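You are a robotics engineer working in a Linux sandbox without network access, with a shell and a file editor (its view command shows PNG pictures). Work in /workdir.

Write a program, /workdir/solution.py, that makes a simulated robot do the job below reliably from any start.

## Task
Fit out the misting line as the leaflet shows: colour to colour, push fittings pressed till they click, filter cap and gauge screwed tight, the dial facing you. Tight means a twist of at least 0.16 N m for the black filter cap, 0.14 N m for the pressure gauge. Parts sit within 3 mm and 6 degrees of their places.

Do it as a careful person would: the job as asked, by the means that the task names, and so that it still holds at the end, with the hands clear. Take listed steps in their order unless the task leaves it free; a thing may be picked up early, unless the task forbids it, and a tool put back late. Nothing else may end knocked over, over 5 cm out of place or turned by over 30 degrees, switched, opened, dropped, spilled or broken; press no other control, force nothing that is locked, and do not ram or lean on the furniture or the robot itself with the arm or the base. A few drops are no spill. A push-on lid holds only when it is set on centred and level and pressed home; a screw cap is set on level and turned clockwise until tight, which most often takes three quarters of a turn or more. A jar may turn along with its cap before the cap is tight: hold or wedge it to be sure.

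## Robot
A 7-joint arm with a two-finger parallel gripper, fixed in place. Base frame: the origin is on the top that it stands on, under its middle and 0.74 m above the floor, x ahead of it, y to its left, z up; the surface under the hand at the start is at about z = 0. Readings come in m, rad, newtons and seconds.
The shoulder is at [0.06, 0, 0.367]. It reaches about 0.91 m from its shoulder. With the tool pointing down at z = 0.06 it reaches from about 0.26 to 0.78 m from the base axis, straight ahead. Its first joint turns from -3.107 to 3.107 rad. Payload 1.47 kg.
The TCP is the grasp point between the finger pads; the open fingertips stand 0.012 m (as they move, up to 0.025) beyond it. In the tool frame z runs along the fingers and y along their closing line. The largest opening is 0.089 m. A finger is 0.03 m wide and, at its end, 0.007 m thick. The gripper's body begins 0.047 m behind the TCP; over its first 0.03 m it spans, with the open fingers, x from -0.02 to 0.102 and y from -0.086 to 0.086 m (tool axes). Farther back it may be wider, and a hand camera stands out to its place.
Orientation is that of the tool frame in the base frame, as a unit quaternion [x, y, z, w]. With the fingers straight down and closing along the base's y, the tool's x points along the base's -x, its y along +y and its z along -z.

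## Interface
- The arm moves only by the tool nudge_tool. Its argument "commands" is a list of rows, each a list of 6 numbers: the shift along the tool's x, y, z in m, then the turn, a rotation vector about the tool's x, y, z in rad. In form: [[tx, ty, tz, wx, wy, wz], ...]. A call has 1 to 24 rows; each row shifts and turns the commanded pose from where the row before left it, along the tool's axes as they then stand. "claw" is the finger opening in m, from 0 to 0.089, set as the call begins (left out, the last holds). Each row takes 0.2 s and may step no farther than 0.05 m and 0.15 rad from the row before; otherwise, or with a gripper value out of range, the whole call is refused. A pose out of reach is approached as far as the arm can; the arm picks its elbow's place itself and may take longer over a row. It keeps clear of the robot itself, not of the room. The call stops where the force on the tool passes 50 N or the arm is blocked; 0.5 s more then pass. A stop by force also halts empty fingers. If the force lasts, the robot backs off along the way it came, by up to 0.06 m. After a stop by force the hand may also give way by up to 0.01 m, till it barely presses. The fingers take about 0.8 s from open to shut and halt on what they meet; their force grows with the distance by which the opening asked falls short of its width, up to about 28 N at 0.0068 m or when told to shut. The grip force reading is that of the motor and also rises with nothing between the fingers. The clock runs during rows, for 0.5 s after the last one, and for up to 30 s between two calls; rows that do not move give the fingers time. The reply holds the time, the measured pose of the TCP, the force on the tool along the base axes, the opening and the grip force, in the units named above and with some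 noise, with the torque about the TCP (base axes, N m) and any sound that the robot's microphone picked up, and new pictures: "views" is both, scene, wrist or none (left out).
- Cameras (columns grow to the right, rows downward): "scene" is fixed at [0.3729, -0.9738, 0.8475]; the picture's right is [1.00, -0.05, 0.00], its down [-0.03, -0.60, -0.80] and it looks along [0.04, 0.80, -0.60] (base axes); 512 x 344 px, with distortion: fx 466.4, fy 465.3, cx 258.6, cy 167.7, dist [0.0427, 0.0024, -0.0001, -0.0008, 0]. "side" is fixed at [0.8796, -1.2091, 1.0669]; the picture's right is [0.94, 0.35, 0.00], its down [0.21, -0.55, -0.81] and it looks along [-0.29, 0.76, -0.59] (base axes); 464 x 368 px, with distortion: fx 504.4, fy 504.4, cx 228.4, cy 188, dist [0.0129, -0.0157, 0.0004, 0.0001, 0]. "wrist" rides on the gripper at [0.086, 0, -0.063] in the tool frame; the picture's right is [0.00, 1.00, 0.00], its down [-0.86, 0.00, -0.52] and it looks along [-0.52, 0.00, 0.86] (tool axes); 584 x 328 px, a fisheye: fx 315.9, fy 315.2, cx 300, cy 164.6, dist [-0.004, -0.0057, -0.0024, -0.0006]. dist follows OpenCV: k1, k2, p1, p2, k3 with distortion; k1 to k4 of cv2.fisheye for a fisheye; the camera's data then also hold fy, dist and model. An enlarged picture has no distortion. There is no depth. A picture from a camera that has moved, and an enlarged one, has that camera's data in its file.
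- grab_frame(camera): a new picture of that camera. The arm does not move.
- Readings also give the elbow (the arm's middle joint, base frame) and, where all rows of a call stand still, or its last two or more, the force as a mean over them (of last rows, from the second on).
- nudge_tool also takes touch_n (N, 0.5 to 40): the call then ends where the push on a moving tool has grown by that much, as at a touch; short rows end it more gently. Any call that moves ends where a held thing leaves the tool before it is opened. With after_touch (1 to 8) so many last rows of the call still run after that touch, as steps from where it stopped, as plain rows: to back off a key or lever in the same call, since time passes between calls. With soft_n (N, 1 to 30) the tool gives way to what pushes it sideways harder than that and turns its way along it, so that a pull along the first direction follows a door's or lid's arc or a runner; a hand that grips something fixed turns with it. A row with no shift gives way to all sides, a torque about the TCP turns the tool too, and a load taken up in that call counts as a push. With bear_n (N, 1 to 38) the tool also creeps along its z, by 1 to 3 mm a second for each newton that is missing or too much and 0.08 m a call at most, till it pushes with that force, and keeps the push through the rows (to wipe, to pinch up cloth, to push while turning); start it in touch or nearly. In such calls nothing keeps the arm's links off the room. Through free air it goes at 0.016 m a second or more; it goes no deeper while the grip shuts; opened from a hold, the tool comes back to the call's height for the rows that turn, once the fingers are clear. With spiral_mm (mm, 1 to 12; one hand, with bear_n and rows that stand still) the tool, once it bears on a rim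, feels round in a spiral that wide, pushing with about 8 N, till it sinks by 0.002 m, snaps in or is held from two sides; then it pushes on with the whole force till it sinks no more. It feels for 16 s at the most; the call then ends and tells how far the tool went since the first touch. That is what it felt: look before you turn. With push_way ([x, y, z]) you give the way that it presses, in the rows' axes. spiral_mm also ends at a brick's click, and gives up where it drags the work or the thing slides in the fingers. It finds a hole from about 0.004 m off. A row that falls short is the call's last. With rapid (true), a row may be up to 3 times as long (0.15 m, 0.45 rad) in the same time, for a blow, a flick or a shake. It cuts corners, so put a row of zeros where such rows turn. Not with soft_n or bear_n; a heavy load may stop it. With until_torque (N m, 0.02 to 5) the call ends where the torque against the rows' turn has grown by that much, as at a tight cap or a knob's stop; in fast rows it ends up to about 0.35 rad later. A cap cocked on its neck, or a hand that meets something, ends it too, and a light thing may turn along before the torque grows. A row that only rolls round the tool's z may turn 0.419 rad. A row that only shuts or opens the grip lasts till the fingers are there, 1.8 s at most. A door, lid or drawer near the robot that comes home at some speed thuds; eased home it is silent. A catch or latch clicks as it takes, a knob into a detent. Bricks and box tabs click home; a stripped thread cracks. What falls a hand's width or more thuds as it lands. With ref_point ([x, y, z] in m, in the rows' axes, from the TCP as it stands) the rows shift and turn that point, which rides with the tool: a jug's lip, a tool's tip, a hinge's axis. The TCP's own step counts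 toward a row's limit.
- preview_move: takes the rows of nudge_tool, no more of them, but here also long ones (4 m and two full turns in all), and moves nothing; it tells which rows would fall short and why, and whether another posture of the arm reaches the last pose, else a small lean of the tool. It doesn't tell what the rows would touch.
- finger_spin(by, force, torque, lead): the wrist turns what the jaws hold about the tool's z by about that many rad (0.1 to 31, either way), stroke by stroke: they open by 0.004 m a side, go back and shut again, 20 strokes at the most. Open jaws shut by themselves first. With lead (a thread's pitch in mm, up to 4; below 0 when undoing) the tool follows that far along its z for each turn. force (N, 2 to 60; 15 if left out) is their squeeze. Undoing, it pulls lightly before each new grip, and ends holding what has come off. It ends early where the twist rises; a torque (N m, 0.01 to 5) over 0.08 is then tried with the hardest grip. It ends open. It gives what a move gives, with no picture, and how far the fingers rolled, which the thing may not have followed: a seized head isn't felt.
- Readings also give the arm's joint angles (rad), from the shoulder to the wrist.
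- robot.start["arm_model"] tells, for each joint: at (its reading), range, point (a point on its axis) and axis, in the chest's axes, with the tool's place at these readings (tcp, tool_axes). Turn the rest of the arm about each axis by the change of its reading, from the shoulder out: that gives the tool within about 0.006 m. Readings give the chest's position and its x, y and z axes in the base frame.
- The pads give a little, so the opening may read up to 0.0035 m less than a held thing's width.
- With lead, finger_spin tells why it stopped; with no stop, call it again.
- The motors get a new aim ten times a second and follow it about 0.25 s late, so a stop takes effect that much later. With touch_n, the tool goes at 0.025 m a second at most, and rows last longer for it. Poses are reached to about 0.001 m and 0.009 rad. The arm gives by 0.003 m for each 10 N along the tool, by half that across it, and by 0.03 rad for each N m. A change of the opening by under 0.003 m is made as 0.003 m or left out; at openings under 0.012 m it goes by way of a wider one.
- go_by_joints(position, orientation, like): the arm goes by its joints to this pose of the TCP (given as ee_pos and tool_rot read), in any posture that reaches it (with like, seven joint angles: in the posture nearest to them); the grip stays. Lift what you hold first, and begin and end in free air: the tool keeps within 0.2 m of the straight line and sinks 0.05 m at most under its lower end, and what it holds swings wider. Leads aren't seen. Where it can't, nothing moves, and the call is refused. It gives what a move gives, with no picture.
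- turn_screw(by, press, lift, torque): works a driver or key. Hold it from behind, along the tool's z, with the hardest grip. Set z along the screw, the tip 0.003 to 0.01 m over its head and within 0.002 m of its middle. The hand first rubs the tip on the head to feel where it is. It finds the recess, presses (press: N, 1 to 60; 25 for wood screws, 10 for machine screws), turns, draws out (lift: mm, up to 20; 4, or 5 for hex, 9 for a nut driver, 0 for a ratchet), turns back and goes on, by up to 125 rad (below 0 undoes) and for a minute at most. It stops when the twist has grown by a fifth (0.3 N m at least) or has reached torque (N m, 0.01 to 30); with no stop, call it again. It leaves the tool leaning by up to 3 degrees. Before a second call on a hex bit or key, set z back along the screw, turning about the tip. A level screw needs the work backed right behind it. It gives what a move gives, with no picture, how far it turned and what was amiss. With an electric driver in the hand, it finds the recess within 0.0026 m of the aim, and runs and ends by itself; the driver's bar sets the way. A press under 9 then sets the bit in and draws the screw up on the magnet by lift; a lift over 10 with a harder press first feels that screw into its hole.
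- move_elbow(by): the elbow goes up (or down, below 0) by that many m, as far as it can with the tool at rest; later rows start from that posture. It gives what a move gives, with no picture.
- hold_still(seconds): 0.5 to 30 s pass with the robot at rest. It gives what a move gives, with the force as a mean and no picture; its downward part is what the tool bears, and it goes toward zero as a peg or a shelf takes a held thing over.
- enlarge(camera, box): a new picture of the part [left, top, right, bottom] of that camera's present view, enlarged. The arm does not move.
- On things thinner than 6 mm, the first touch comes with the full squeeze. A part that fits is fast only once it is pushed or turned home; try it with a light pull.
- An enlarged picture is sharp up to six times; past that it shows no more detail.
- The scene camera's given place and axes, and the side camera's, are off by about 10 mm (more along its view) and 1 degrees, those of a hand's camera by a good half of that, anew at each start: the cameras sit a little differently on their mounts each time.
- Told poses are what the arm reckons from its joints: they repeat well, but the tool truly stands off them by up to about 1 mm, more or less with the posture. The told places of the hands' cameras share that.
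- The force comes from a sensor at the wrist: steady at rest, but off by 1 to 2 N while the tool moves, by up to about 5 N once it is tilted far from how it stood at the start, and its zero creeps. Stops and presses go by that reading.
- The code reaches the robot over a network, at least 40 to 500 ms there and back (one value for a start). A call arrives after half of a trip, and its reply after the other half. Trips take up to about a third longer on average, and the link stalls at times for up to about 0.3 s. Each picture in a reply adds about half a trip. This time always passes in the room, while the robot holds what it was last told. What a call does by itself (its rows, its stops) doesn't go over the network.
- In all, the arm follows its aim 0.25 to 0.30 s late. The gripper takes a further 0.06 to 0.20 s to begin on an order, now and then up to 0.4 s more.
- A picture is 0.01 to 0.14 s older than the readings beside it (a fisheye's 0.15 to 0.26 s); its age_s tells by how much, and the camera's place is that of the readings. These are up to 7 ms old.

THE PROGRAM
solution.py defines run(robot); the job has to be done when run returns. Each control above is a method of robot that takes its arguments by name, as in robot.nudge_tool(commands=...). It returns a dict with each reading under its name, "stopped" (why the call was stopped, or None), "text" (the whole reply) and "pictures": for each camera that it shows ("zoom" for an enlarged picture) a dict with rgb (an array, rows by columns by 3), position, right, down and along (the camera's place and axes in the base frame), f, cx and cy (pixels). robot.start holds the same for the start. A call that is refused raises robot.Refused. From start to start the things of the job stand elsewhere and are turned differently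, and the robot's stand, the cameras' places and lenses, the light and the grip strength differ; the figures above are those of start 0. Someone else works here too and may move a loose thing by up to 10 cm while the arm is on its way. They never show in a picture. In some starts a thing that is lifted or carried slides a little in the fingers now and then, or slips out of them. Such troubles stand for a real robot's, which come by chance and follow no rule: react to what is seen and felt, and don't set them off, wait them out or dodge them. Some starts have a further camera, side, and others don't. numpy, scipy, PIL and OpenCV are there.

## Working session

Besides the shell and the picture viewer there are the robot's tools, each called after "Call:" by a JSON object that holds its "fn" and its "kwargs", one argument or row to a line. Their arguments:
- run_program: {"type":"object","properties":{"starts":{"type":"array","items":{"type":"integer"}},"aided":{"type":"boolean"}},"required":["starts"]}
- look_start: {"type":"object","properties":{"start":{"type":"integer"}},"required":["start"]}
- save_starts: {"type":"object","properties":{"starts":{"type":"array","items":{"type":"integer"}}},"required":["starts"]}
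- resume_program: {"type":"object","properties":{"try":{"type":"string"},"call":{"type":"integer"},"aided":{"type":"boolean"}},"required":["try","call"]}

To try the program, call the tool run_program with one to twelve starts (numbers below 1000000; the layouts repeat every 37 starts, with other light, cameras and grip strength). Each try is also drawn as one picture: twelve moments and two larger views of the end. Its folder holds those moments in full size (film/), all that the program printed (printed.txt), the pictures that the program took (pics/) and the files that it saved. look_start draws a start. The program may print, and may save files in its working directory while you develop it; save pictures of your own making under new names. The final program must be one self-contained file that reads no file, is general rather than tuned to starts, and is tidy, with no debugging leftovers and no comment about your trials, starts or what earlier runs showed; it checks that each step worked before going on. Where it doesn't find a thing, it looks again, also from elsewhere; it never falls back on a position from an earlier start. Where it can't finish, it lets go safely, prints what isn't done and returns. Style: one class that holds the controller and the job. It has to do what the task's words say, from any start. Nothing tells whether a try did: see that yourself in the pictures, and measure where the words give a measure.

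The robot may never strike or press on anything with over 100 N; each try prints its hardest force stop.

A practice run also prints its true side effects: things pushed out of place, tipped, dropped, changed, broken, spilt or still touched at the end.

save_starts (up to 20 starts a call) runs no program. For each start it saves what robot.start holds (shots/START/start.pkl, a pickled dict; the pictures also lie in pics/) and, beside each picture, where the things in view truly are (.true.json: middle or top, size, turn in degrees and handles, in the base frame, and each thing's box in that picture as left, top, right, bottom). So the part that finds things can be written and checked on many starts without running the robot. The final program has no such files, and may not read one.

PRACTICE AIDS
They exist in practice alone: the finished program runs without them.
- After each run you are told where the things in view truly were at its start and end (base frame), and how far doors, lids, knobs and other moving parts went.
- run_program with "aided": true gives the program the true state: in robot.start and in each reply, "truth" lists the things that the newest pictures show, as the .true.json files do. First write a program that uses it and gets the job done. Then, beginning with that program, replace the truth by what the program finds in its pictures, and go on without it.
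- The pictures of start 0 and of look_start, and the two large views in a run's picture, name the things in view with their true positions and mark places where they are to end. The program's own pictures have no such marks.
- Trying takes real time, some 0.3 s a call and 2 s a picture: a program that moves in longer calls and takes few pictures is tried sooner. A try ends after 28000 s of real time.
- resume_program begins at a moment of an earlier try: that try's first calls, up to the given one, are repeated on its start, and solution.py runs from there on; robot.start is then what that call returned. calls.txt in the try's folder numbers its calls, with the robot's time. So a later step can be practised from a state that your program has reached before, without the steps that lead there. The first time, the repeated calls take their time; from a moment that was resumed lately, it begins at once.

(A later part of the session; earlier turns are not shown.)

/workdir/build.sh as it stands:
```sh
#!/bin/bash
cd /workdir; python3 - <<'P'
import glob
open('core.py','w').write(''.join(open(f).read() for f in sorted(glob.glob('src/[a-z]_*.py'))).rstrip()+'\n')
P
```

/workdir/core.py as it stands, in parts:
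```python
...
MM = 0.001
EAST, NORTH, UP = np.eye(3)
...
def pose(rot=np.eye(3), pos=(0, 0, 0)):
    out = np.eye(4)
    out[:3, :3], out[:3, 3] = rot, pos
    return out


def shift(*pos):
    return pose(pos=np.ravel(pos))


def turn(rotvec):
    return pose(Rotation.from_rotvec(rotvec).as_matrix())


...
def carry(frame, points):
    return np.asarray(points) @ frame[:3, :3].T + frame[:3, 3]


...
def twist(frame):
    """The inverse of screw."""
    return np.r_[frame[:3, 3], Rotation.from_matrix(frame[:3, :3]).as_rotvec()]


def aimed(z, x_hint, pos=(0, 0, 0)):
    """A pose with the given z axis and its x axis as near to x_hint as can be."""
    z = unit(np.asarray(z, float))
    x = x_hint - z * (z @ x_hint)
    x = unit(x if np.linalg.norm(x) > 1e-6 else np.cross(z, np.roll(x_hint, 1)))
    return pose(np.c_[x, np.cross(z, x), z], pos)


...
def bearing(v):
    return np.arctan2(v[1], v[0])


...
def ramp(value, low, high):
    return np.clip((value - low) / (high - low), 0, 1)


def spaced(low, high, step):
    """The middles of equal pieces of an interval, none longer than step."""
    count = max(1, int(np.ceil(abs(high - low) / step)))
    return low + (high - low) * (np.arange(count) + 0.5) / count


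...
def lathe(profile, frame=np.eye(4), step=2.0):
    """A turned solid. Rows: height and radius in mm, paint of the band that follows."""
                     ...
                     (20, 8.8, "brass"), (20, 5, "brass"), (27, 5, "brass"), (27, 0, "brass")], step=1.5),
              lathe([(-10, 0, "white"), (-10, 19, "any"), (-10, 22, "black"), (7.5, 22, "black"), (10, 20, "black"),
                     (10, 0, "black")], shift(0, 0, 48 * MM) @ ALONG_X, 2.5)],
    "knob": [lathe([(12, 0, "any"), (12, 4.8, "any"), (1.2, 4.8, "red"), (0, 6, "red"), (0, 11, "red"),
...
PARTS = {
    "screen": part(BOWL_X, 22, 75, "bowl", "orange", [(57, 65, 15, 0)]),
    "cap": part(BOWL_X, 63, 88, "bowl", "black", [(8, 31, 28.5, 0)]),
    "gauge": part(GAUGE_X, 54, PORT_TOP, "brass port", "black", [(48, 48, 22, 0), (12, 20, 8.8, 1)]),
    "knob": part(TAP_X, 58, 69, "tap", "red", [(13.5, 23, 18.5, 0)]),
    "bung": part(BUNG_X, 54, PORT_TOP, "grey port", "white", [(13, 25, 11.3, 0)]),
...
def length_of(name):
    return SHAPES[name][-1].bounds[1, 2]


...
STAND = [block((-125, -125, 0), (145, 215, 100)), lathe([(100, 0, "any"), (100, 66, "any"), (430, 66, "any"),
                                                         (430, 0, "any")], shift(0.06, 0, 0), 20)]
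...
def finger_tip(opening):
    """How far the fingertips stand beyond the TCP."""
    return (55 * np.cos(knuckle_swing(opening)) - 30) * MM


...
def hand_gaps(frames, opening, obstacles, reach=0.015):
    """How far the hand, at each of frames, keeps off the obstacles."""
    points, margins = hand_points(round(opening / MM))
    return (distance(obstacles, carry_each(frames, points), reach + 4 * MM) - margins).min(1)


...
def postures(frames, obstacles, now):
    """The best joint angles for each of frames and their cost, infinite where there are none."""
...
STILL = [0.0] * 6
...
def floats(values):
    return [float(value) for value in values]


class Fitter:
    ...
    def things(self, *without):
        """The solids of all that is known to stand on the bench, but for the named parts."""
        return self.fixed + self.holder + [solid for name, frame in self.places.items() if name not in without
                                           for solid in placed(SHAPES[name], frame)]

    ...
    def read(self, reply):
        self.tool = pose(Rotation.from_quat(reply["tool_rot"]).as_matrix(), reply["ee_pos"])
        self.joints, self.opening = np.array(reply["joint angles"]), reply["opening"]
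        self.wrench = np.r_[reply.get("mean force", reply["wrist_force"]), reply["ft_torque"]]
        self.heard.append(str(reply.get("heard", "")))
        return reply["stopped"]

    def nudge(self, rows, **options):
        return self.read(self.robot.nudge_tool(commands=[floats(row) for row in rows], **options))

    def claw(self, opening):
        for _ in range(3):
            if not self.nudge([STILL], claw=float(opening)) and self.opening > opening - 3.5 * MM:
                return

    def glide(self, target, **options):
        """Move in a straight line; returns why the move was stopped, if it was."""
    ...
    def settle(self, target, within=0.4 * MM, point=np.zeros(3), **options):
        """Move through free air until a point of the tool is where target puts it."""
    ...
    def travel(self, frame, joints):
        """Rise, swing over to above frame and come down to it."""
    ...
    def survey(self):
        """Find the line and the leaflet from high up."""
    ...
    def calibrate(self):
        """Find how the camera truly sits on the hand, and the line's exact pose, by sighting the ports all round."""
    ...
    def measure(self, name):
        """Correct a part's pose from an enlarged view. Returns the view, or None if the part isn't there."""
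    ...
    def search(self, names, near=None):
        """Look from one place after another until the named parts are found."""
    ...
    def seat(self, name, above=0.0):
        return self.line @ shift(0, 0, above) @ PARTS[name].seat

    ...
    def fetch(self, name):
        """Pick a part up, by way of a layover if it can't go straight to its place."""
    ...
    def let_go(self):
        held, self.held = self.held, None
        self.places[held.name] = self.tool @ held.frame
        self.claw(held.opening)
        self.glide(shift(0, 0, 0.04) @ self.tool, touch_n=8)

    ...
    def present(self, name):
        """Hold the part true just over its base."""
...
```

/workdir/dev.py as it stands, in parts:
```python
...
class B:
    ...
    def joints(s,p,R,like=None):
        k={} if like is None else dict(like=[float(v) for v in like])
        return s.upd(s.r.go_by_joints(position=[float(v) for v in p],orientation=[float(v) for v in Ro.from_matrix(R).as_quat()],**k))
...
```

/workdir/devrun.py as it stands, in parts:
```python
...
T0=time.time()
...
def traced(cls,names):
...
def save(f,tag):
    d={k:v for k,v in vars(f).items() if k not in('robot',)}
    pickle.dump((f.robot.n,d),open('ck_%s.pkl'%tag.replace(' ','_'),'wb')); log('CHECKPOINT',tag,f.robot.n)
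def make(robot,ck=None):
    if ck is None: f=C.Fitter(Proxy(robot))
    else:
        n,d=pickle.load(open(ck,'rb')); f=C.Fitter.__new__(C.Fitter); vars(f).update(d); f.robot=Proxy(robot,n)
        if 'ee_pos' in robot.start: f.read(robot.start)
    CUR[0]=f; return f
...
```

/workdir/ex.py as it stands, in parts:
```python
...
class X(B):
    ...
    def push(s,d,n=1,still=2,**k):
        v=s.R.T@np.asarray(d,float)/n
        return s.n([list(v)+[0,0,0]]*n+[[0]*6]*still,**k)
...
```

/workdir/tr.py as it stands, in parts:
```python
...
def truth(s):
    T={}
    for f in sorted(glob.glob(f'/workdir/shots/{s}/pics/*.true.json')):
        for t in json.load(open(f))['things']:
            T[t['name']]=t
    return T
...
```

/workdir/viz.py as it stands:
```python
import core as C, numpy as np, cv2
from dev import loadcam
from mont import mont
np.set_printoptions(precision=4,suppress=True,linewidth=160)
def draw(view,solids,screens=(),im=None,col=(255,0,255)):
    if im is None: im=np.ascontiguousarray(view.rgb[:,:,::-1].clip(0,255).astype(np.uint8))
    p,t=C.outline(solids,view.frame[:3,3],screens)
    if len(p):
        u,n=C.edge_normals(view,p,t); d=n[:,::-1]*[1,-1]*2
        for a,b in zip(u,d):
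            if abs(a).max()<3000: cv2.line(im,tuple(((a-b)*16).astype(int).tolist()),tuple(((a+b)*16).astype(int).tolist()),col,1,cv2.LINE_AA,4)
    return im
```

View /workdir/start0/pics/000_scene.png

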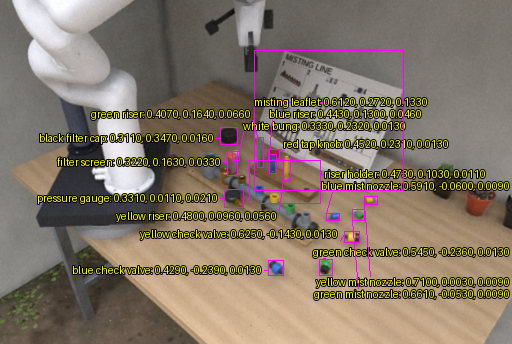

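```bash
cd /workdir && ./build.sh && cat > solution.py <<'E'
import sys; sys.path.insert(0,'/workdir')
from devrun import *
from core import *
def run(robot):
    f=make(robot,'/workdir/runs/016_start0/ck_pre_gauge.pkl')
    def foot(): return ((f.tool@f.held.frame)[:3,3]*1000).round(2)
    def tr():
        r=f.robot.grab_frame(camera='scene'); t=f.robot.truth.get('gauge'); print('truth',t and {k:t[k] for k in ('centre','yaw','tilt','foot_top_z')})
    try:
        print(foot(),f.wrench,'line',f.line[:3,3],np.degrees(bearing(f.line[:3,0])),'seat',f.seat('gauge')[:3,3])
        way=floats(f.tool[:3,:3].T@-UP)
        r=f.robot.nudge_tool(commands=[STILL]*3,bear_n=6,spiral_mm=2,push_way=way); f.read(r); print(r['text'][:900]); print(foot(),f.wrench); tr()
        f.let_go(); tr()
        pos=carry(f.seat('gauge'),[0,0,0.06+0.006])
        g=f.places['gauge']
        fr=np.array([aimed(-UP,s*g[:3,1],np.r_[g[:2,3],g[2,3]+0.06]) for s in (1,-1)])
        j,c=postures(fr,f.things(),f.joints); print(j,c)
        k=c.argmin(); f.claw(0.06); f.travel(shift(0,0,0.04)@fr[k],j[k]); f.measure('gauge'); print(f.places['gauge'],g); save(f,'above')
        f.settle(fr[k]); f.claw(0); print(f.opening,f.wrench,f.joints); tr()
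        save(f,'gripped')
    except Exception: print(traceback.format_exc()[-900:])
E
```

```text
(no output)
```

Call:
{"fn": "resume_program", "kwargs": {
  "try": "016_start0",
  "call": 180,
  "aided": true
}}

```text
start 0: the program ran to its end; ended at 281 s after 14 calls; force stops 0; side effects: mist gauge is still touched; picture: runs/017_start0/film.png
truly, at the start (base frame, m): filter screen middle [0.322, 0.163, 0.033], turned -127.0 degrees; black filter cap middle [0.311, 0.347, 0.016], turned 86.0 degrees; pressure gauge middle [0.331, 0.011, 0.021], turned -148.0 degrees; red tap knob middle [0.452, 0.231, 0.013], turned -164.0 degrees; white bung middle [0.333, 0.232, 0.013], turned 130.0 degrees; blue riser middle [0.443, 0.13, 0.046], turned -43.0 degrees; yellow riser middle [0.48, 0.096, 0.056], turned -43.0 degrees; green riser middle [0.407, 0.164, 0.066], turned -43.0 degrees; blue check valve middle [0.429, -0.239, 0.013], turned 124.0 degrees; yellow check valve middle [0.625, -0.143, 0.013], turned -10.0 degrees; green check valve middle [0.545, -0.236, 0.013], turned -113.0 degrees; blue mist nozzle middle [0.591, -0.06, 0.009], turned -174.0 degrees; yellow mist nozzle middle [0.71, 0.003, 0.009], turned 9.0 degrees; green mist nozzle middle [0.661, -0.053, 0.009], turned 119.0 degrees; riser holder middle [0.473, 0.103, 0.011], turned -43.0 degrees; misting leaflet middle [0.612, 0.272, 0.133], turned -45.0 degrees
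truly, at the end (base frame, m): filter screen middle [0.322, 0.163, 0.033], turned -127.0 degrees; black filter cap middle [0.311, 0.347, 0.016], turned 86.0 degrees; pressure gauge middle [0.352, 0.048, 0.093], turned -91.0 degrees; red tap knob middle [0.452, 0.231, 0.013], turned -164.0 degrees; white bung middle [0.333, 0.232, 0.013], turned 130.0 degrees; blue riser middle [0.443, 0.13, 0.046], turned -43.0 degrees; yellow riser middle [0.48, 0.096, 0.056], turned -43.0 degrees; green riser middle [0.407, 0.164, 0.066], turned -43.0 degrees; blue check valve middle [0.429, -0.239, 0.013], turned 124.0 degrees; yellow check valve middle [0.625, -0.143, 0.013], turned -10.0 degrees; green check valve middle [0.545, -0.236, 0.013], turned -113.0 degrees; blue mist nozzle middle [0.591, -0.06, 0.009], turned -174.0 degrees; yellow mist nozzle middle [0.71, 0.003, 0.009], turned 9.0 degrees; green mist nozzle middle [0.661, -0.053, 0.009], turned 119.0 degrees; riser holder middle [0.473, 0.103, 0.011], turned -43.0 degrees; bung holder middle [0.14, 0.211, 0.01], turned -45.0 degrees
[352.56  48.53  68.07] [-0.8   0.5  -1.1  -0.06 -0.05  0.04] line [0.3984 0.0023 0.    ] -44.89802266629178 seat [0.3524 0.0482 0.054 ]
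clock: 265.8
ee_pos: [0.373, 0.0478, 0.1112]
tool_rot: [0.921, -0.012, -0.389, -0.004]
wrist_force: [-4.5, 2.1, 4.7]
mean force: [-1.58, 0.28, 4.62]
ft_torque: [-0.08, 0.17, 0.05]
opening: 0.0439
gripper_force: 27.2
joint angles: [0.08, 0.539, 0.012, 2.061, 0.08, 1.337, 0.066]
elbow: [0.2551, 0.0161, 0.591]
joints allow a turn about the tool's z of: [3.84, -4.014]
the tool went since the first touch: [0.0, -0.0004, -0.0002]
chest position: [-0.0001, 0.0001, 0.3671]
chest axes: [[1.0, 0.0, 0.0001], [0.0, 1.0, 0.0], [-0.0001, 0.0, 1.0]]
[351.19  48.26  58.36] [-1.58  0.28  4.62 -0.08  0.17  0.05]
truth {'centre': [0.352, 0.048, 0.093], 'yaw': -91.0, 'tilt': 0, 'foot_top_z': [0.058, 0.128]}
truth {'centre': [0.352, 0.048, 0.093], 'yaw': -91.0, 'tilt': 0, 'foot_top_z': [0.058, 0.128]}
[[ 0.1698 -0.0666 -0.0058  2.8716 -0.0012  0.3366 -1.3856]
 [ 0.1586 -0.0666  0.0059  2.8716  0.0012  0.3366  1.7544]] [0.8729 0.8772]
[[ 0.9966  0.0623  0.0534  0.3491]
 [-0.0625  0.998   0.003   0.0482]
 [-0.0531 -0.0064  0.9986  0.058 ]
 [ 0.      0.      0.      1.    ]] [[ 0.9997  0.0202  0.0105  0.3512]
 [-0.0202  0.9998  0.0022  0.0483]
 [-0.0105 -0.0025  0.9999  0.0584]
 [ 0.      0.      0.      1.    ]]
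0.0179 [ 0.75 -0.39  1.01  0.01 -0.09  0.  ] [ 0.194 -0.072 -0.031  2.871 -0.01   0.34  -1.379]
truth {'centre': [0.352, 0.048, 0.093], 'yaw': -91.0, 'tilt': 0, 'foot_top_z': [0.058, 0.128]}
```

```bash
cd /workdir && grep CHECK runs/017_start0/log.txt; cat > solution.py <<'E'
import sys; sys.path.insert(0,'/workdir')
from devrun import *
from core import *
def run(robot):
    f=make(robot,'/workdir/runs/017_start0/ck_gripped.pkl')
    def tr():
        r=f.robot.grab_frame(camera='scene'); t=f.robot.truth.get('gauge'); return t and [t[k] for k in ('yaw','tilt','foot_top_z')]
    try:
        f.claw(0.06); c=f.tool.copy(); c[:2,3]=[0.3526,0.0484]; f.settle(c)
        total=0
        for stroke in range(8):
            f.claw(0); print('stroke',stroke,f.opening,f.wrench,tr())
            for k in range(8):
                s=f.nudge([[0,0,0,0,0,np.pi/8],STILL,STILL,STILL],until_torque=0.5); total+=np.pi/8
                if k%2 or abs(f.wrench[5])>0.07 or s: print(' %.0f'%np.degrees(total),f.wrench,'q7 %.2f'%f.joints[6],s or '',f.heard[-1],tr() if abs(f.wrench[5])>0.07 else '')
                if s: return
            f.claw(0.06); f.nudge([[0,0,0,0,0,-np.pi/8]]*8+[STILL])
    except Exception: print(traceback.format_exc()[-900:])
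E
```

```text
CHECKPOINT above 191
CHECKPOINT gripped 194
```

Call:
{"fn": "resume_program", "kwargs": {
  "try": "017_start0",
  "call": 194,
  "aided": true
}}

```text
start 0: the program ran to its end; ended at 393 s after 83 calls; force stops 0; side effects: mist gauge is still touched; picture: runs/018_start0/film.png
truly, at the start (base frame, m): filter screen middle [0.322, 0.163, 0.033], turned -127.0 degrees; black filter cap middle [0.311, 0.347, 0.016], turned 86.0 degrees; pressure gauge middle [0.331, 0.011, 0.021], turned -148.0 degrees; red tap knob middle [0.452, 0.231, 0.013], turned -164.0 degrees; white bung middle [0.333, 0.232, 0.013], turned 130.0 degrees; blue riser middle [0.443, 0.13, 0.046], turned -43.0 degrees; yellow riser middle [0.48, 0.096, 0.056], turned -43.0 degrees; green riser middle [0.407, 0.164, 0.066], turned -43.0 degrees; blue check valve middle [0.429, -0.239, 0.013], turned 124.0 degrees; yellow check valve middle [0.625, -0.143, 0.013], turned -10.0 degrees; green check valve middle [0.545, -0.236, 0.013], turned -113.0 degrees; blue mist nozzle middle [0.591, -0.06, 0.009], turned -174.0 degrees; yellow mist nozzle middle [0.71, 0.003, 0.009], turned 9.0 degrees; green mist nozzle middle [0.661, -0.053, 0.009], turned 119.0 degrees; riser holder middle [0.473, 0.103, 0.011], turned -43.0 degrees; misting leaflet middle [0.612, 0.272, 0.133], turned -45.0 degrees
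truly, at the end (base frame, m): filter screen middle [0.322, 0.163, 0.033], turned -127.0 degrees; pressure gauge middle [0.352, 0.048, 0.089], turned -90.0 degrees; red tap knob middle [0.452, 0.231, 0.013], turned -164.0 degrees; white bung middle [0.333, 0.232, 0.013], turned 130.0 degrees; blue riser middle [0.443, 0.13, 0.046], turned -43.0 degrees; yellow riser middle [0.48, 0.096, 0.056], turned -43.0 degrees; green riser middle [0.407, 0.164, 0.066], turned -43.0 degrees; blue check valve middle [0.429, -0.239, 0.013], turned 124.0 degrees; yellow check valve middle [0.625, -0.143, 0.013], turned -10.0 degrees; green check valve middle [0.545, -0.236, 0.013], turned -113.0 degrees; blue mist nozzle middle [0.591, -0.06, 0.009], turned -174.0 degrees; yellow mist nozzle middle [0.71, 0.003, 0.009], turned 9.0 degrees; green mist nozzle middle [0.661, -0.053, 0.009], turned 119.0 degrees; riser holder middle [0.473, 0.103, 0.011], turned -43.0 degrees; bung holder middle [0.14, 0.211, 0.01], turned -45.0 degrees; misting leaflet middle [0.612, 0.272, 0.133], turned -45.0 degrees
stroke 0 0.0179 [-1.05  0.07  0.44  0.02  0.05  0.  ] [-91.0, 0, [0.058, 0.128]]
 45 [ 0.49 -0.92  0.07  0.01 -0.01 -0.04] q7 -0.59   
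 90 [ 2.41 -1.43  0.08 -0.01  0.02  0.02] q7 0.18   
 135 [ 1.52 -4.37  0.11  0.02 -0.04  0.  ] q7 0.96   
 180 [ 1.46 -3.63  0.13  0.   -0.02  0.  ] q7 1.74   
stroke 1 0.0179 [-0.3  -0.01  0.06  0.    0.01 -0.01] [89.0, 0, [0.057, 0.127]]
 225 [ 0.3  -0.36 -0.04  0.04  0.03 -0.03] q7 -0.60   
 270 [-0.08 -0.68  0.05  0.03 -0.02 -0.04] q7 0.18   
 315 [ 0.1  -3.97  0.65  0.01  0.   -0.02] q7 0.96   
 360 [ 1.17 -3.6   0.19  0.02 -0.04  0.02] q7 1.73   
stroke 2 0.0179 [-0.59  0.12  0.42  0.05  0.    0.  ] [-91.0, 0, [0.057, 0.127]]
 405 [ 0.2  -0.68  0.25  0.05  0.01 -0.01] q7 -0.58   
 450 [ 2.7  -1.49  0.07  0.03  0.03  0.04] q7 0.19   
 495 [ 1.99 -4.53  0.03  0.01 -0.03  0.  ] q7 0.96   
 540 [ 1.36 -5.95  0.22 -0.03 -0.06 -0.01] q7 1.74   
stroke 3 0.0179 [-0.47 -0.29  0.31  0.04  0.05 -0.01] [89.0, 0, [0.056, 0.126]]
 585 [-0.19 -0.25 -0.02  0.04 -0.02 -0.03] q7 -0.59   
 630 [ 1.59 -0.87  0.2   0.12  0.28 -0.03] q7 0.18   
 675 [ 1.64 -4.16  0.07  0.11  0.21  0.  ] q7 0.95   
 720 [ 1.25 -3.61 -0.02  0.03 -0.02  0.  ] q7 1.73   
stroke 4 0.0179 [-0.25 -0.12  0.33 -0.01  0.08  0.  ] [-91.0, 0, [0.055, 0.125]]
 765 [ 0.24 -0.67  0.07  0.05 -0.03 -0.03] q7 -0.60   
 810 [ 0.83 -0.67 -0.02  0.01 -0.02 -0.03] q7 0.17   
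 855 [ 0.6  -4.33 -0.03  0.04 -0.01  0.01] q7 0.95   
 900 [ 0.19 -3.79  0.    0.01 -0.05  0.01] q7 1.73   
stroke 5 0.0179 [-0.28 -0.18  0.    0.03 -0.04 -0.03] [89.0, 0, [0.055, 0.125]]
 945 [-0.03 -0.65  0.1   0.04 -0.03 -0.01] q7 -0.59   
 990 [ 3.62 -1.36  0.13  0.02  0.    0.02] q7 0.18   
 1035 [ 3.33 -4.34 -0.06  0.05 -0.04  0.02] q7 0.96   
 1058 [ 1.57 -3.91 -0.08 -0.01 -0.05  0.08] q7 1.34   [-69.0, 0, [0.054, 0.124]]
 1080 [ 1.31 -7.65 -0.1   0.01 -0.06  0.5 ] q7 1.72   [-90.0, 0, [0.054, 0.124]]
stroke 6 0.0185 [-0.51 -0.46  0.31  0.02  0.06  0.32] [-90.0, 0, [0.054, 0.124]]
 1103 [-1.3  -1.4   1.2   0.11  0.02  0.69] q7 -1.37 stopped in row 2: the torque grew by the amount asked; the commanded pose is now the measured one  [-90.0, 0, [0.054, 0.124]]
```

```bash
cd /workdir && cat > solution.py <<'E'
import sys; sys.path.insert(0,'/workdir')
from devrun import *
from core import *
def run(robot):
    f=make(robot,'/workdir/runs/017_start0/ck_gripped.pkl')
    def tr():
        r=f.robot.grab_frame(camera='scene'); t=f.robot.truth.get('gauge'); return t and [t[k] for k in ('yaw','tilt','foot_top_z')]
    try:
        f.claw(0.06); c=f.tool.copy(); c[:2,3]=[0.3526,0.0484]; f.settle(c); f.claw(0)
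        for k in range(3): print(f.nudge([[0,0,-0.002,0,0,0],STILL,STILL],touch_n=8),f.wrench,tr())
        f.nudge([[0,0,0,0,0,-np.pi/8]]*2+[STILL]); print('turned',tr())
        for k in range(3): print(f.nudge([[0,0,0.0021,0,0,0],STILL,STILL]),f.wrench,tr())
        total=0
        for stroke in range(8):
            f.claw(0); print('stroke',stroke,f.opening,f.wrench,tr())
            for n,step in ([(8,np.pi/8)] if stroke<5 else [(6,np.pi/8)]+[(1,np.pi/32)]*8):
                s=f.nudge([[0,0,0,0,0,step]]*n+[STILL]*3,until_torque=0.3); total+=n*step
                if stroke>4 or s: print(' %.0f'%np.degrees(total),f.wrench,'q7 %.2f'%f.joints[6],s or '',f.heard[-1],tr())
                if s or f.wrench[5]>0.3: f.claw(0.06); print(tr()); return
            f.claw(0.06); f.nudge([[0,0,0,0,0,-np.pi/8]]*8+[STILL])
    except Exception: print(traceback.format_exc()[-900:])
E
```

```text
(no output)
```

Call:
{"fn": "resume_program", "kwargs": {
  "try": "017_start0",
  "call": 194,
  "aided": true
}}

```text
start 0: the program ran to its end; ended at 359 s after 67 calls; force stops 0; side effects: none; picture: runs/019_start0/film.png
truly, at the start (base frame, m): filter screen middle [0.322, 0.163, 0.033], turned -127.0 degrees; black filter cap middle [0.311, 0.347, 0.016], turned 86.0 degrees; pressure gauge middle [0.331, 0.011, 0.021], turned -148.0 degrees; red tap knob middle [0.452, 0.231, 0.013], turned -164.0 degrees; white bung middle [0.333, 0.232, 0.013], turned 130.0 degrees; blue riser middle [0.443, 0.13, 0.046], turned -43.0 degrees; yellow riser middle [0.48, 0.096, 0.056], turned -43.0 degrees; green riser middle [0.407, 0.164, 0.066], turned -43.0 degrees; blue check valve middle [0.429, -0.239, 0.013], turned 124.0 degrees; yellow check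 valve middle [0.625, -0.143, 0.013], turned -10.0 degrees; green check valve middle [0.545, -0.236, 0.013], turned -113.0 degrees; blue mist nozzle middle [0.591, -0.06, 0.009], turned -174.0 degrees; yellow mist nozzle middle [0.71, 0.003, 0.009], turned 9.0 degrees; green mist nozzle middle [0.661, -0.053, 0.009], turned 119.0 degrees; riser holder middle [0.473, 0.103, 0.011], turned -43.0 degrees; misting leaflet middle [0.612, 0.272, 0.133], turned -45.0 degrees
truly, at the end (base frame, m): filter screen middle [0.322, 0.163, 0.033], turned -127.0 degrees; black filter cap middle [0.311, 0.347, 0.016], turned 86.0 degrees; pressure gauge middle [0.352, 0.048, 0.089], turned -45.0 degrees; red tap knob middle [0.452, 0.231, 0.013], turned -164.0 degrees; white bung middle [0.333, 0.232, 0.013], turned 130.0 degrees; blue riser middle [0.443, 0.13, 0.046], turned -43.0 degrees; yellow riser middle [0.48, 0.096, 0.056], turned -43.0 degrees; green riser middle [0.407, 0.164, 0.066], turned -43.0 degrees; blue check valve middle [0.429, -0.239, 0.013], turned 124.0 degrees; yellow check valve middle [0.625, -0.143, 0.013], turned -10.0 degrees; green check valve middle [0.545, -0.236, 0.013], turned -113.0 degrees; blue mist nozzle middle [0.591, -0.06, 0.009], turned -174.0 degrees; yellow mist nozzle middle [0.71, 0.003, 0.009], turned 9.0 degrees; green mist nozzle middle [0.661, -0.053, 0.009], turned 119.0 degrees; riser holder middle [0.473, 0.103, 0.011], turned -43.0 degrees; bung holder middle [0.14, 0.211, 0.01], turned -45.0 degrees
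None [ 0.28 -0.01 -2.02  0.01 -0.04  0.  ] [-91.0, 0, [0.06, 0.13]]
None [-0.36 -0.01 -0.47 -0.01 -0.04 -0.01] [-91.0, 0, [0.062, 0.132]]
None [-0.15 -0.02 -0.51  0.    0.   -0.01] [-91.0, 0, [0.064, 0.134]]
turned [-46.0, 0, [0.064, 0.134]]
None [-2.52 -0.35  5.49 -0.03  0.12 -0.01] [-46.0, 0, [0.064, 0.134]]
None [-1.46 -0.18 -0.19  0.07  0.02  0.  ] [-46.0, 0, [0.06, 0.13]]
None [-3.21  0.17  1.47  0.07  0.06  0.02] [-46.0, 0, [0.058, 0.128]]
stroke 0 0.0179 [-3.    0.06  1.37  0.08  0.03  0.02] [-46.0, 0, [0.058, 0.128]]
stroke 1 0.0179 [-0.72 -1.37  0.35  0.03  0.04 -0.03] [134.0, 0, [0.057, 0.127]]
stroke 2 0.0179 [-0.63 -0.82  0.48 -0.03  0.01 -0.01] [-46.0, 0, [0.057, 0.127]]
stroke 3 0.0179 [ 0.05 -0.58  0.19  0.    0.02  0.01] [134.0, 0, [0.056, 0.126]]
stroke 4 0.0179 [-0.56 -1.36  0.48  0.    0.04 -0.01] [-46.0, 0, [0.055, 0.125]]
stroke 5 0.0179 [-0.78 -1.32  0.36 -0.01  0.02 -0.02] [134.0, 0, [0.055, 0.125]]
 1035 [ 0.69 -4.07 -0.09  0.   -0.06  0.01] q7 0.19   [-2.0, 0, [0.054, 0.124]]
 1041 [ 0.55 -3.83  0.13  0.04 -0.05  0.03] q7 0.28   [-7.0, 0, [0.054, 0.124]]
 1046 [ 0.5  -3.64  0.06  0.02 -0.04  0.03] q7 0.37   [-13.0, 0, [0.054, 0.124]]
 1052 [ 0.58 -3.79 -0.11  0.05 -0.05  0.05] q7 0.47   [-18.0, 0, [0.054, 0.124]]
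 1057 [ 0.84 -4.01  0.17  0.01 -0.01  0.1 ] q7 0.57   [-24.0, 0, [0.054, 0.124]]
 1063 [ 0.62 -4.22  0.04  0.05 -0.06  0.15] q7 0.67   [-30.0, 0, [0.054, 0.124]]
 1069 [ 0.67 -4.37  0.07  0.07 -0.06  0.18] q7 0.76   [-35.0, 0, [0.054, 0.124]]
 1074 [ 0.63 -4.27 -0.02  0.02 -0.05  0.23] q7 0.85   [-40.0, 0, [0.054, 0.124]]
 1080 [ 0.76 -5.25 -0.05  0.03  0.01  0.12] q7 0.94 stopped in row 3: the torque grew by the amount asked; the commanded pose is now the measured one  [-45.0, 0, [0.054, 0.124]]
[-45.0, 0, [0.054, 0.124]]
```

```bash
cd /workdir && python3 - <<'E'
import re
p='src/c_models.py'; s=open(p).read()
s=s.replace('''lathe([(-10, 0, "white"), (-10, 19, "any"), (-10, 22, "black"), (7.5, 22, "black"), (10, 20, "black"),
                     (10, 0, "black")]''','''lathe([(-9, 0, "white"), (-9, 19, "any"), (-9, 22, "black"), (7, 22, "black"), (9, 20, "black"),
                     (9, 0, "black")]''')
open(p,'w').write(s)
p='src/g_fitter.py'; s=open(p).read()
s=s.rstrip()+'''

    # ------------------------------------------------------------ fitting

    def proud(self, name):
        """How far a part, held or standing on its base, is above its seat."""
        frame = self.tool @ self.held.frame if self.held else self.places[name]
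        return frame[2, 3] - self.seat(name)[2, 3]

    def lower(self, name):
        """Feel the presented part into its base with a light push."""
        self.nudge([STILL] * 3, bear_n=9, spiral_mm=2, push_way=floats(-self.tool[2, :3]))

    def hover(self, name, height, opening, rolls):
        """Bring the hand, pointing down, to a height over a part's seat at the best of rolls. Returns its pose."""
        frames = np.array([self.seat(name, height) @ turn(roll * UP) @ turn(np.pi * NORTH) for roll in rolls])
        frames[:, :2, 3] = self.places[PARTS[name].base][:2, 3]
        things = self.things(name, PARTS[name].base)
        joints, cost = postures(frames, things, self.joints)
        cost += 3 * ramp(hand_gaps(frames, opening, things + STAND, 0.03), 0.03, 0) + 0.3 * abs(joints[:, 6])
        if np.isinf(cost.min()):
            raise RuntimeError(f"the hand can't get over the {name}")
        self.travel(shift(0, 0, 0.04) @ frames[cost.argmin()], joints[cost.argmin()])
        self.claw(opening)
        return frames[cost.argmin()]

    def press(self, name, most):
        """Press on a part with the shut fingertips, giving way sideways, until it clicks or the force is most."""
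        home = length_of(name) + finger_tip(0)
        frame = self.hover(name, home, 0, spaced(0, 2 * np.pi, 0.4))
        self.settle(shift(0, 0, max(self.proud(name), 0) + 4 * MM) @ frame, 0.5 * MM, touch_n=5)
        self.nudge([STILL] * 2)
        zero, first = self.wrench[:3], len(self.heard)
        self.glide(frame, touch_n=2)
        for _ in range(40):
            force = self.wrench[:3] - zero
            if force[2] > most or "snap" in str(self.heard[first:]):
                break
            step = np.r_[0.1 * force[:2], -1.0] * MM
            self.nudge([np.r_[step @ self.tool[:3, :3], 0, 0, 0], STILL, STILL])
        self.places[name] = shift(0, 0, self.tool[2, 3] - frame[2, 3] - self.proud(name)) @ self.places[name]
        self.glide(shift(0, 0, 0.03) @ self.tool)

    def roll(self, angle, lead=0.0, **options):
        """Turn the hand about its own axis, clockwise from above if the angle is positive."""
        count = int(abs(angle) / 0.3) + 1
        row = np.array([0, 0, lead / (2 * np.pi), 0, 0, 1]) * angle / count
        return self.nudge([row] * count + [STILL] * 2, **options)

    def wind(self, name, direction):
        """Turn the gripped part by half turns until it is tight, or until it is well out. Returns the turns made."""
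        part, turned = PARTS[name], 0.0
        axis = self.places[part.base][:2, 3]
        for _ in range(12):
            before, zero = self.tool, self.wrench[5]
            stopped = self.roll(direction * np.pi / 2 - self.joints[6], direction and part.lead, until_torque=0.2)
            turned += 0
            if stopped:
                return turned
            self.claw(0.075)
            self.roll(-direction * np.pi)
            self.settle(shift(*(axis - self.tool[:2, 3]), 0) @ self.tool)
            self.claw(0)
'''
open(p,'w').write(s)
E
./build.sh; cat > solution.py <<'E'
import sys; sys.path.insert(0,'/workdir')
from devrun import *
from core import *
traced(C.Fitter,'survey calibrate search scan identify look_at travel route examine fetch pick put_down present inspect sight_base layovers lower press hover wind'.split())
def run(robot):
    f=make(robot)
    def tr(n):
        f.robot.grab_frame(camera='scene'); t=f.robot.truth.get(n); return t and [t[k] for k in ('centre','tilt')]
    try:
        f.survey(); f.calibrate()
        print('cor',C.twist(f.correction)*1000,'miss %.2f'%(f.miss*1000),'line',f.line[:3,3],np.degrees(C.bearing(f.line[:3,0])))
        f.search(list(C.PARTS)); f.unseen=[]
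        print('missing',[n for n in C.PARTS if n not in f.places]); save(f,'found')
        for name in PARTS:
            if name in('cap','gauge'): continue
            for k in range(4):
                try:
                    if name not in f.places and not f.held: f.search([name])
                    if not f.held: f.fetch(name)
                except RuntimeError as e: print(name,e)
            f.present(name); save(f,'pre '+name); n=len(f.heard)
            f.lower(name); a=f.proud(name)*1000; w=f.wrench[:3]; h=''.join(f.heard[n:]); f.let_go(); n=len(f.heard)
            f.press(name,15 if name=='screen' else 42); f.fitted.append(name)
            print(name,'low %.1f'%a,w.round(0),h,'| home %.1f'%(f.proud(name)*1000),''.join(f.heard[n:]))
    except Exception: print(traceback.format_exc()[-500:])
    print('real %.0f robot %.0f calls %d'%(time.time()-T0,f.robot.real,f.robot.n))
E
```

```text
(no output)
```

Call:
{"fn": "run_program", "kwargs": {
  "starts": [0,1],
  "aided": true
}}

```text
start 0: the program ran to its end; ended at 205 s after 138 calls; force stops 0; side effects: mist wheel is still touched; picture: runs/020_start0/film.png
truly, at the start (base frame, m): filter screen middle [0.322, 0.163, 0.033], turned -127.0 degrees; black filter cap middle [0.311, 0.347, 0.016], turned 86.0 degrees; pressure gauge middle [0.331, 0.011, 0.021], turned -148.0 degrees; red tap knob middle [0.452, 0.231, 0.013], turned -164.0 degrees; white bung middle [0.333, 0.232, 0.013], turned 130.0 degrees; blue riser middle [0.443, 0.13, 0.046], turned -43.0 degrees; yellow riser middle [0.48, 0.096, 0.056], turned -43.0 degrees; green riser middle [0.407, 0.164, 0.066], turned -43.0 degrees; blue check valve middle [0.429, -0.239, 0.013], turned 124.0 degrees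; yellow check valve middle [0.625, -0.143, 0.013], turned -10.0 degrees; green check valve middle [0.545, -0.236, 0.013], turned -113.0 degrees; blue mist nozzle middle [0.591, -0.06, 0.009], turned -174.0 degrees; yellow mist nozzle middle [0.71, 0.003, 0.009], turned 9.0 degrees; green mist nozzle middle [0.661, -0.053, 0.009], turned 119.0 degrees; riser holder middle [0.473, 0.103, 0.011], turned -43.0 degrees; misting leaflet middle [0.612, 0.272, 0.133], turned -45.0 degrees
truly, at the end (base frame, m): filter screen middle [0.26, 0.14, 0.055], turned -126.0 degrees; black filter cap middle [0.311, 0.347, 0.016], turned 86.0 degrees; pressure gauge middle [0.331, 0.011, 0.021], turned -148.0 degrees; red tap knob middle [0.595, 0.151, 0.324], turned -65.0 degrees; white bung middle [0.333, 0.232, 0.013], turned 130.0 degrees; blue riser middle [0.443, 0.13, 0.046], turned -43.0 degrees; yellow riser middle [0.48, 0.096, 0.056], turned -43.0 degrees; green riser middle [0.407, 0.164, 0.066], turned -43.0 degrees; blue check valve middle [0.429, -0.239, 0.013], turned 124.0 degrees; yellow check valve middle [0.625, -0.143, 0.013], turned -10.0 degrees; green check valve middle [0.545, -0.236, 0.013], turned -113.0 degrees; blue mist nozzle middle [0.591, -0.06, 0.009], turned -174.0 degrees; yellow mist nozzle middle [0.71, 0.003, 0.009], turned 9.0 degrees; green mist nozzle middle [0.661, -0.053, 0.009], turned 119.0 degrees; misting leaflet middle [0.612, 0.272, 0.133], turned -45.0 degrees; riser holder middle [0.473, 0.103, 0.011], turned -43.0 degrees
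cor [ 2.571  -1.17    0.8331  4.1986  4.507  -1.2195] miss 0.07 line [ 0.3985  0.0023 -0.0003] -44.89115594960943
missing []
screen low 0.4 [-0. -0.  2.]  | home 0.1 
e_table(name, [self.grasp()]), part.travel - part.short + 0.02)
  File "/workdir/core.py", line 1423, in bring
    self.travel(shift(0, 0, hover) @ table.frames[0, p], table.joints[0, p])
    ~~~~~~~~~~~^^^^^^^^^^^^^^^^^^^^^^^^^^^^^^^^^^^^^^^^^^^^^^^^^^^^^^^^^^^^^
  File "/workdir/devrun.py", line 50, in g
    try: return f(s,*a,**k)
                ~^^^^^^^^^^
  File "/workdir/core.py", line 1152, in travel
    raise RuntimeError("the arm refuses the way")
RuntimeError: the arm refuses the way

real 197 robot 144 calls 134

start 1: the program ran to its end; ended at 405 s after 214 calls; force stops 0; side effects: none; picture: runs/020_start1/film.png
truly, at the start (base frame, m): filter screen middle [0.158, 0.383, 0.033], turned 122.0 degrees; black filter cap middle [0.228, 0.312, 0.016], turned -36.0 degrees; pressure gauge middle [0.566, 0.022, 0.01], turned -149.0 degrees; red tap knob middle [0.301, 0.418, 0.013], turned 114.0 degrees; white bung middle [0.195, 0.107, 0.013], turned -63.0 degrees; blue riser middle [0.384, 0.2, 0.046], turned -45.0 degrees; yellow riser middle [0.419, 0.165, 0.056], turned -45.0 degrees; green riser middle [0.349, 0.235, 0.066], turned -45.0 degrees; blue check valve middle [0.248, -0.035, 0.013], turned 119.0 degrees; yellow check valve middle [0.528, 0.154, 0.013], turned -164.0 degrees; green check valve middle [0.308, -0.137, 0.013], turned -123.0 degrees; blue mist nozzle middle [0.52, 0.05, 0.009], turned 74.0 degrees; yellow mist nozzle middle [0.414, 0.071, 0.009], turned -100.0 degrees; green mist nozzle middle [0.507, -0.051, 0.009], turned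 -102.0 degrees; riser holder middle [0.412, 0.172, 0.011], turned -45.0 degrees; misting leaflet middle [0.582, 0.298, 0.133], turned -45.0 degrees
truly, at the end (base frame, m): filter screen middle [0.19, 0.21, 0.055], turned 137.0 degrees; black filter cap middle [0.228, 0.312, 0.016], turned -36.0 degrees; pressure gauge middle [0.566, 0.022, 0.01], turned -149.0 degrees; red tap knob middle [0.235, 0.165, 0.071], turned -37.0 degrees; white bung middle [0.162, 0.04, 0.01], turned -109.0 degrees; blue riser middle [0.384, 0.2, 0.046], turned -45.0 degrees; yellow riser middle [0.419, 0.165, 0.056], turned -45.0 degrees; green riser middle [0.349, 0.235, 0.066], turned -45.0 degrees; blue check valve middle [0.248, -0.035, 0.013], turned 119.0 degrees; yellow check valve middle [0.528, 0.154, 0.013], turned -164.0 degrees; green check valve middle [0.308, -0.137, 0.013], turned -123.0 degrees; blue mist nozzle middle [0.52, 0.05, 0.009], turned 74.0 degrees; yellow mist nozzle middle [0.414, 0.071, 0.009], turned -100.0 degrees; green mist nozzle middle [0.507, -0.051, 0.009], turned -102.0 degrees; riser holder middle [0.412, 0.172, 0.011], turned -45.0 degrees; bung holder middle [0.069, 0.281, 0.01], turned -45.0 degrees
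cor [  5.4112  -4.2299  -4.5602  -2.4963 -11.4939  13.3269] miss 0.12 line [0.3266 0.0722 0.0006] -45.09041343267714
missing []
screen low -0.7 [-0. -0.  6.]  | home -1.2 
knob low 0.5 [-1.  1.  7.]  | home -1.0 snap
bung the grip on the bung failed
bung the bung is not where it was
bung the grip on the bung failed
bung the bung is not where it was
,*a,**k)
                ~^^^^^^^^^^
  File "/workdir/core.py", line 1472, in present
    goal = self.bring(self.line_table(name, [self.grasp()]), part.travel - part.short + 0.02)
                                             ~~~~~~~~~~^^
  File "/workdir/core.py", line 1417, in grasp
    return SimpleNamespace(frame=inverse(held.frame), width=held.width, opening=held.opening, family=0)
                                         ^^^^^^^^^^
AttributeError: 'NoneType' object has no attribute 'frame'

real 362 robot 291 calls 214
```

```bash
cd /workdir && tail -22 runs/020_start0/log.txt | cut -c1-260; echo; grep -n "" runs/020_start1/log.txt | sed -n '/> lower screen/,/> fetch knob/p' | cut -c1-230 | head -40
```

```text
    fit knob m0.88 p0.94 s0.82 [452.7 230.9  29.2] [ 0.002 -0.002  1.   ]
< pick 13.2s (robot 12.8s)
< fetch 15.9s (robot 12.8s)
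> present knob
> travel
  #130 t198 nudge {'sum': [0.5, -0.2, -120.0, 0.0, 0.0, 0.0]} [456.3 232.4 182.1] F [0.0, -0.1, 0.0] [0.01, -0.01, -0.01] op 0.0359  
> route
  #131 t199 go_by {'q': [-0.33, 0.119, 0.798, 2.267, 0.093, 0.656, -1.88], 'dq': 0.02} [483.4 233.9 236.2] F [0.0, -0.2, 0.4] [-0.01, -0.01, -0.01] op 0.0359  
  #132 t201 go_by {'q': [-0.333, -0.042, 0.733, 2.278, 0.483, 0.59, -1.107], 'dq': 0.06} [517.9 228.4 300.9] F [0.2, -0.5, 0.4] [0.04, 0.06, 0.03] op 0.0359  
  #133 t203 go_by {'q': [-0.401, -0.209, 0.731, 2.295, 0.895, 0.511, -0.347], 'dq': 0.03} [550.5 209.2 376.1] F [0.0, -0.2, 0.7] [-0.03, 0.06, 0.03] op 0.0359  
  #134 t205 go_by {'q': [-0.468, -0.089, 0.838, 2.337, 1.571, 0.119, 0.056], 'dq': 0.03} [580.1 148.8 336.7] F [0.4, 0.1, 1.2] [-0.07, 0.17, 0.01] op 0.0359  
   REFUSED go_by_joints it found no way there; nothing moved [-0.57  0.03  0.98  2.38  2.24 -0.27  0.47]
> route
   REFUSED go_by_joints it found no way there; nothing moved [-0.55  0.03  0.96  2.38  2.24 -0.27  0.47]
> route
   REFUSED go_by_joints it found no way there; nothing moved [-0.55  0.03  0.96  2.38  2.24 -0.27  0.47]
> route
   REFUSED go_by_joints it found no way there; nothing moved [-0.55  0.03  0.96  2.38  2.24 -0.27  0.47]
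! travel the arm refuses the way
< travel 9.1s (robot 7.9s)
! present the arm refuses the way
< present 9.1s (robot 7.9s)

288:> lower screen
289:  #96 t185 nudge {'bear_n': 9, 'spiral_mm': 2, 'push_way': [-0.0006674780321788366, -0.010172045460449931, 0.9999480406322258], 'sum': [0.0, 0.0, 0.0, 0.0, 0.0, 0.0]} [189.6 209.  101.9] F [-0.13, -0.18, 6.08] [0.15, -0.09, 0.
290:< lower 22.1s (robot 22.1s)
291:  #97 t187 nudge {'claw': 0.044, 'sum': [0.0, 0.0, 0.0, 0.0, 0.0, 0.0]} [189.5 209.  101.8] F [0.5, -0.18, -0.17] [0.05, 0.04, 0.0] op 0.0444  
292:  #98 t190 nudge {'touch_n': 8, 'sum': [-0.3, -0.0, -40.0, 0.0, 0.0, 0.0]} [188.6 206.5 139.6] F [0.2, 0.3, -0.4] [-0.06, 0.03, 0.01] op 0.0444  
293:> press screen 15
294:> hover screen 0.09026112581766066 0
295:> travel
296:  #99 t191 nudge {'sum': [-0.2, 0.5, -40.0, 0.0, 0.0, 0.0]} [188.7 206.  179.8] F [0.7, -0.1, -0.1] [0.01, 0.1, 0.01] op 0.0444  
297:> route
298:  #100 t193 go_by {'q': [1.009, -0.527, 0.003, 3.0, 0.01, 0.681, 0.895], 'dq': 0.03} [188.9 207.1 178.1] F [0.7, -0.1, 0.0] [0.02, 0.09, 0.0] op 0.0444  
299:  #101 t195 go_by {'q': [1.042, -0.518, -0.031, 3.005, -0.024, 0.658, 0.291], 'dq': 0.03} [188.8 208.8 175.8] F [0.7, 0.0, -0.5] [0.0, 0.1, 0.01] op 0.0444  
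300:  #102 t197 go_by {'q': [1.143, -0.504, -0.161, 3.004, -0.126, 0.644, -0.276], 'dq': 0.01} [189.6 210.1 173.1] F [0.4, 0.4, -0.4] [-0.06, 0.06, 0.01] op 0.0444  
301:  #103 t198 nudge {'sum': [0.1, -0.6, 20.3, -2.5, 3.1, 5.3]} [188.  210.5 152.4] F [0.3, 0.1, -0.2] [-0.01, 0.05, 0.01] op 0.0444  
302:< travel 4.2s (robot 4.1s)
303:  #104 t200 nudge {'claw': 0.0, 'sum': [0.0, 0.0, 0.0, 0.0, 0.0, 0.0]} [187.9 210.5 152.5] F [0.28, 0.16, -0.25] [0.0, 0.04, 0.0] op 0.0  
304:< hover 5.3s (robot 5.2s)
305:  #105 t202 nudge {'touch_n': 5, 'sum': [-0.0, 0.9, 35.7, 5.6, -0.6, -6.2]} [189.2 210.2 116.3] F [0.9, -0.2, -0.1] [0.01, 0.13, 0.0] op 0.0  
306:  #106 t203 nudge {'touch_n': 5, 'sum': [0.0, -0.3, -0.5, -0.6, -5.6, 1.0]} [188.9 210.3 118.2] F [0.7, 0.2, -0.4] [-0.04, 0.09, 0.0] op 0.0  
307:  #107 t204 nudge {'touch_n': 5, 'sum': [0.0, 0.0, 1.4, -5.1, 6.2, 2.5]} [188.9 210.7 115.4] F [0.6, 0.2, -0.3] [-0.03, 0.08, 0.0] op 0.0  
308:  #108 t206 nudge {'touch_n': 5, 'sum': [-0.4, 0.1, -1.4, 3.1, 2.5, 1.0]} [188.8 210.3 117.5] F [0.6, 0.0, -0.5] [0.01, 0.09, -0.01] op 0.0  
309:  #109 t207 nudge {'sum': [0.0, 0.0, 0.0, 0.0, 0.0, 0.0]} [188.9 210.3 117.5] F [0.46, 0.01, -0.45] [0.0, 0.06, 0.0] op 0.0  
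310:  #110 t208 nudge {'touch_n': 2, 'sum': [-0.0, 0.0, 4.7, -0.6, -5.6, -7.5]} [189.  210.3 112.3] F [0.6, 0.1, -0.1] [-0.02, 0.08, 0.0] op 0.0  
311:  #111 t210 nudge {'sum': [0.0, 0.0, 1.0, 0.0, 0.0, 0.0]} [189.1 210.3 111.9] F [0.42, -0.08, 1.04] [-0.05, 0.05, 0.0] op 0.0  
312:  #112 t211 nudge {'sum': [-0.0, -0.0, 1.0, 0.0, 0.0, 0.0]} [189.1 210.5 111.8] F [0.65, 0.1, 2.82] [-0.09, 0.14, 0.0] op 0.0  
313:  #113 t213 nudge {'sum': [0.0, 0.0, 1.0, 0.0, 0.0, 0.0]} [189.1 210.6 111.6] F [-0.2, -1.07, 6.17] [-0.16, 0.15, 0.0] op 0.0  
314:  #114 t214 nudge {'sum': [-0.1, -0.0, 1.0, 0.0, 0.0, 0.0]} [189.1 210.7 111.6] F [-0.75, -2.24, 9.53] [-0.19, 0.16, -0.02] op 0.0  
315:  #115 t216 nudge {'sum': [-0.2, -0.1, 1.0, 0.0, 0.0, 0.0]} [189.5 210.7 111.6] F [-2.0, -1.33, 12.13] [-0.14, 0.2, -0.01] op 0.0  
316:  #116 t217 nudge {'sum': [-0.2, -0.2, 1.0, 0.0, 0.0, 0.0]} [189.5 210.7 111.6] F [-1.21, -2.23, 14.94] [-0.25, 0.2, 0.0] op 0.0  
317:  #117 t219 nudge {'sum': [0.0, 0.0, -30.0, 0.0, 0.0, 0.0]} [188.4 209.5 136.4] F [0.3, -0.1, -0.7] [0.02, 0.04, 0.0] op 0.0  
318:< press 20.1s (robot 20.0s)
319:> fetch knob
```

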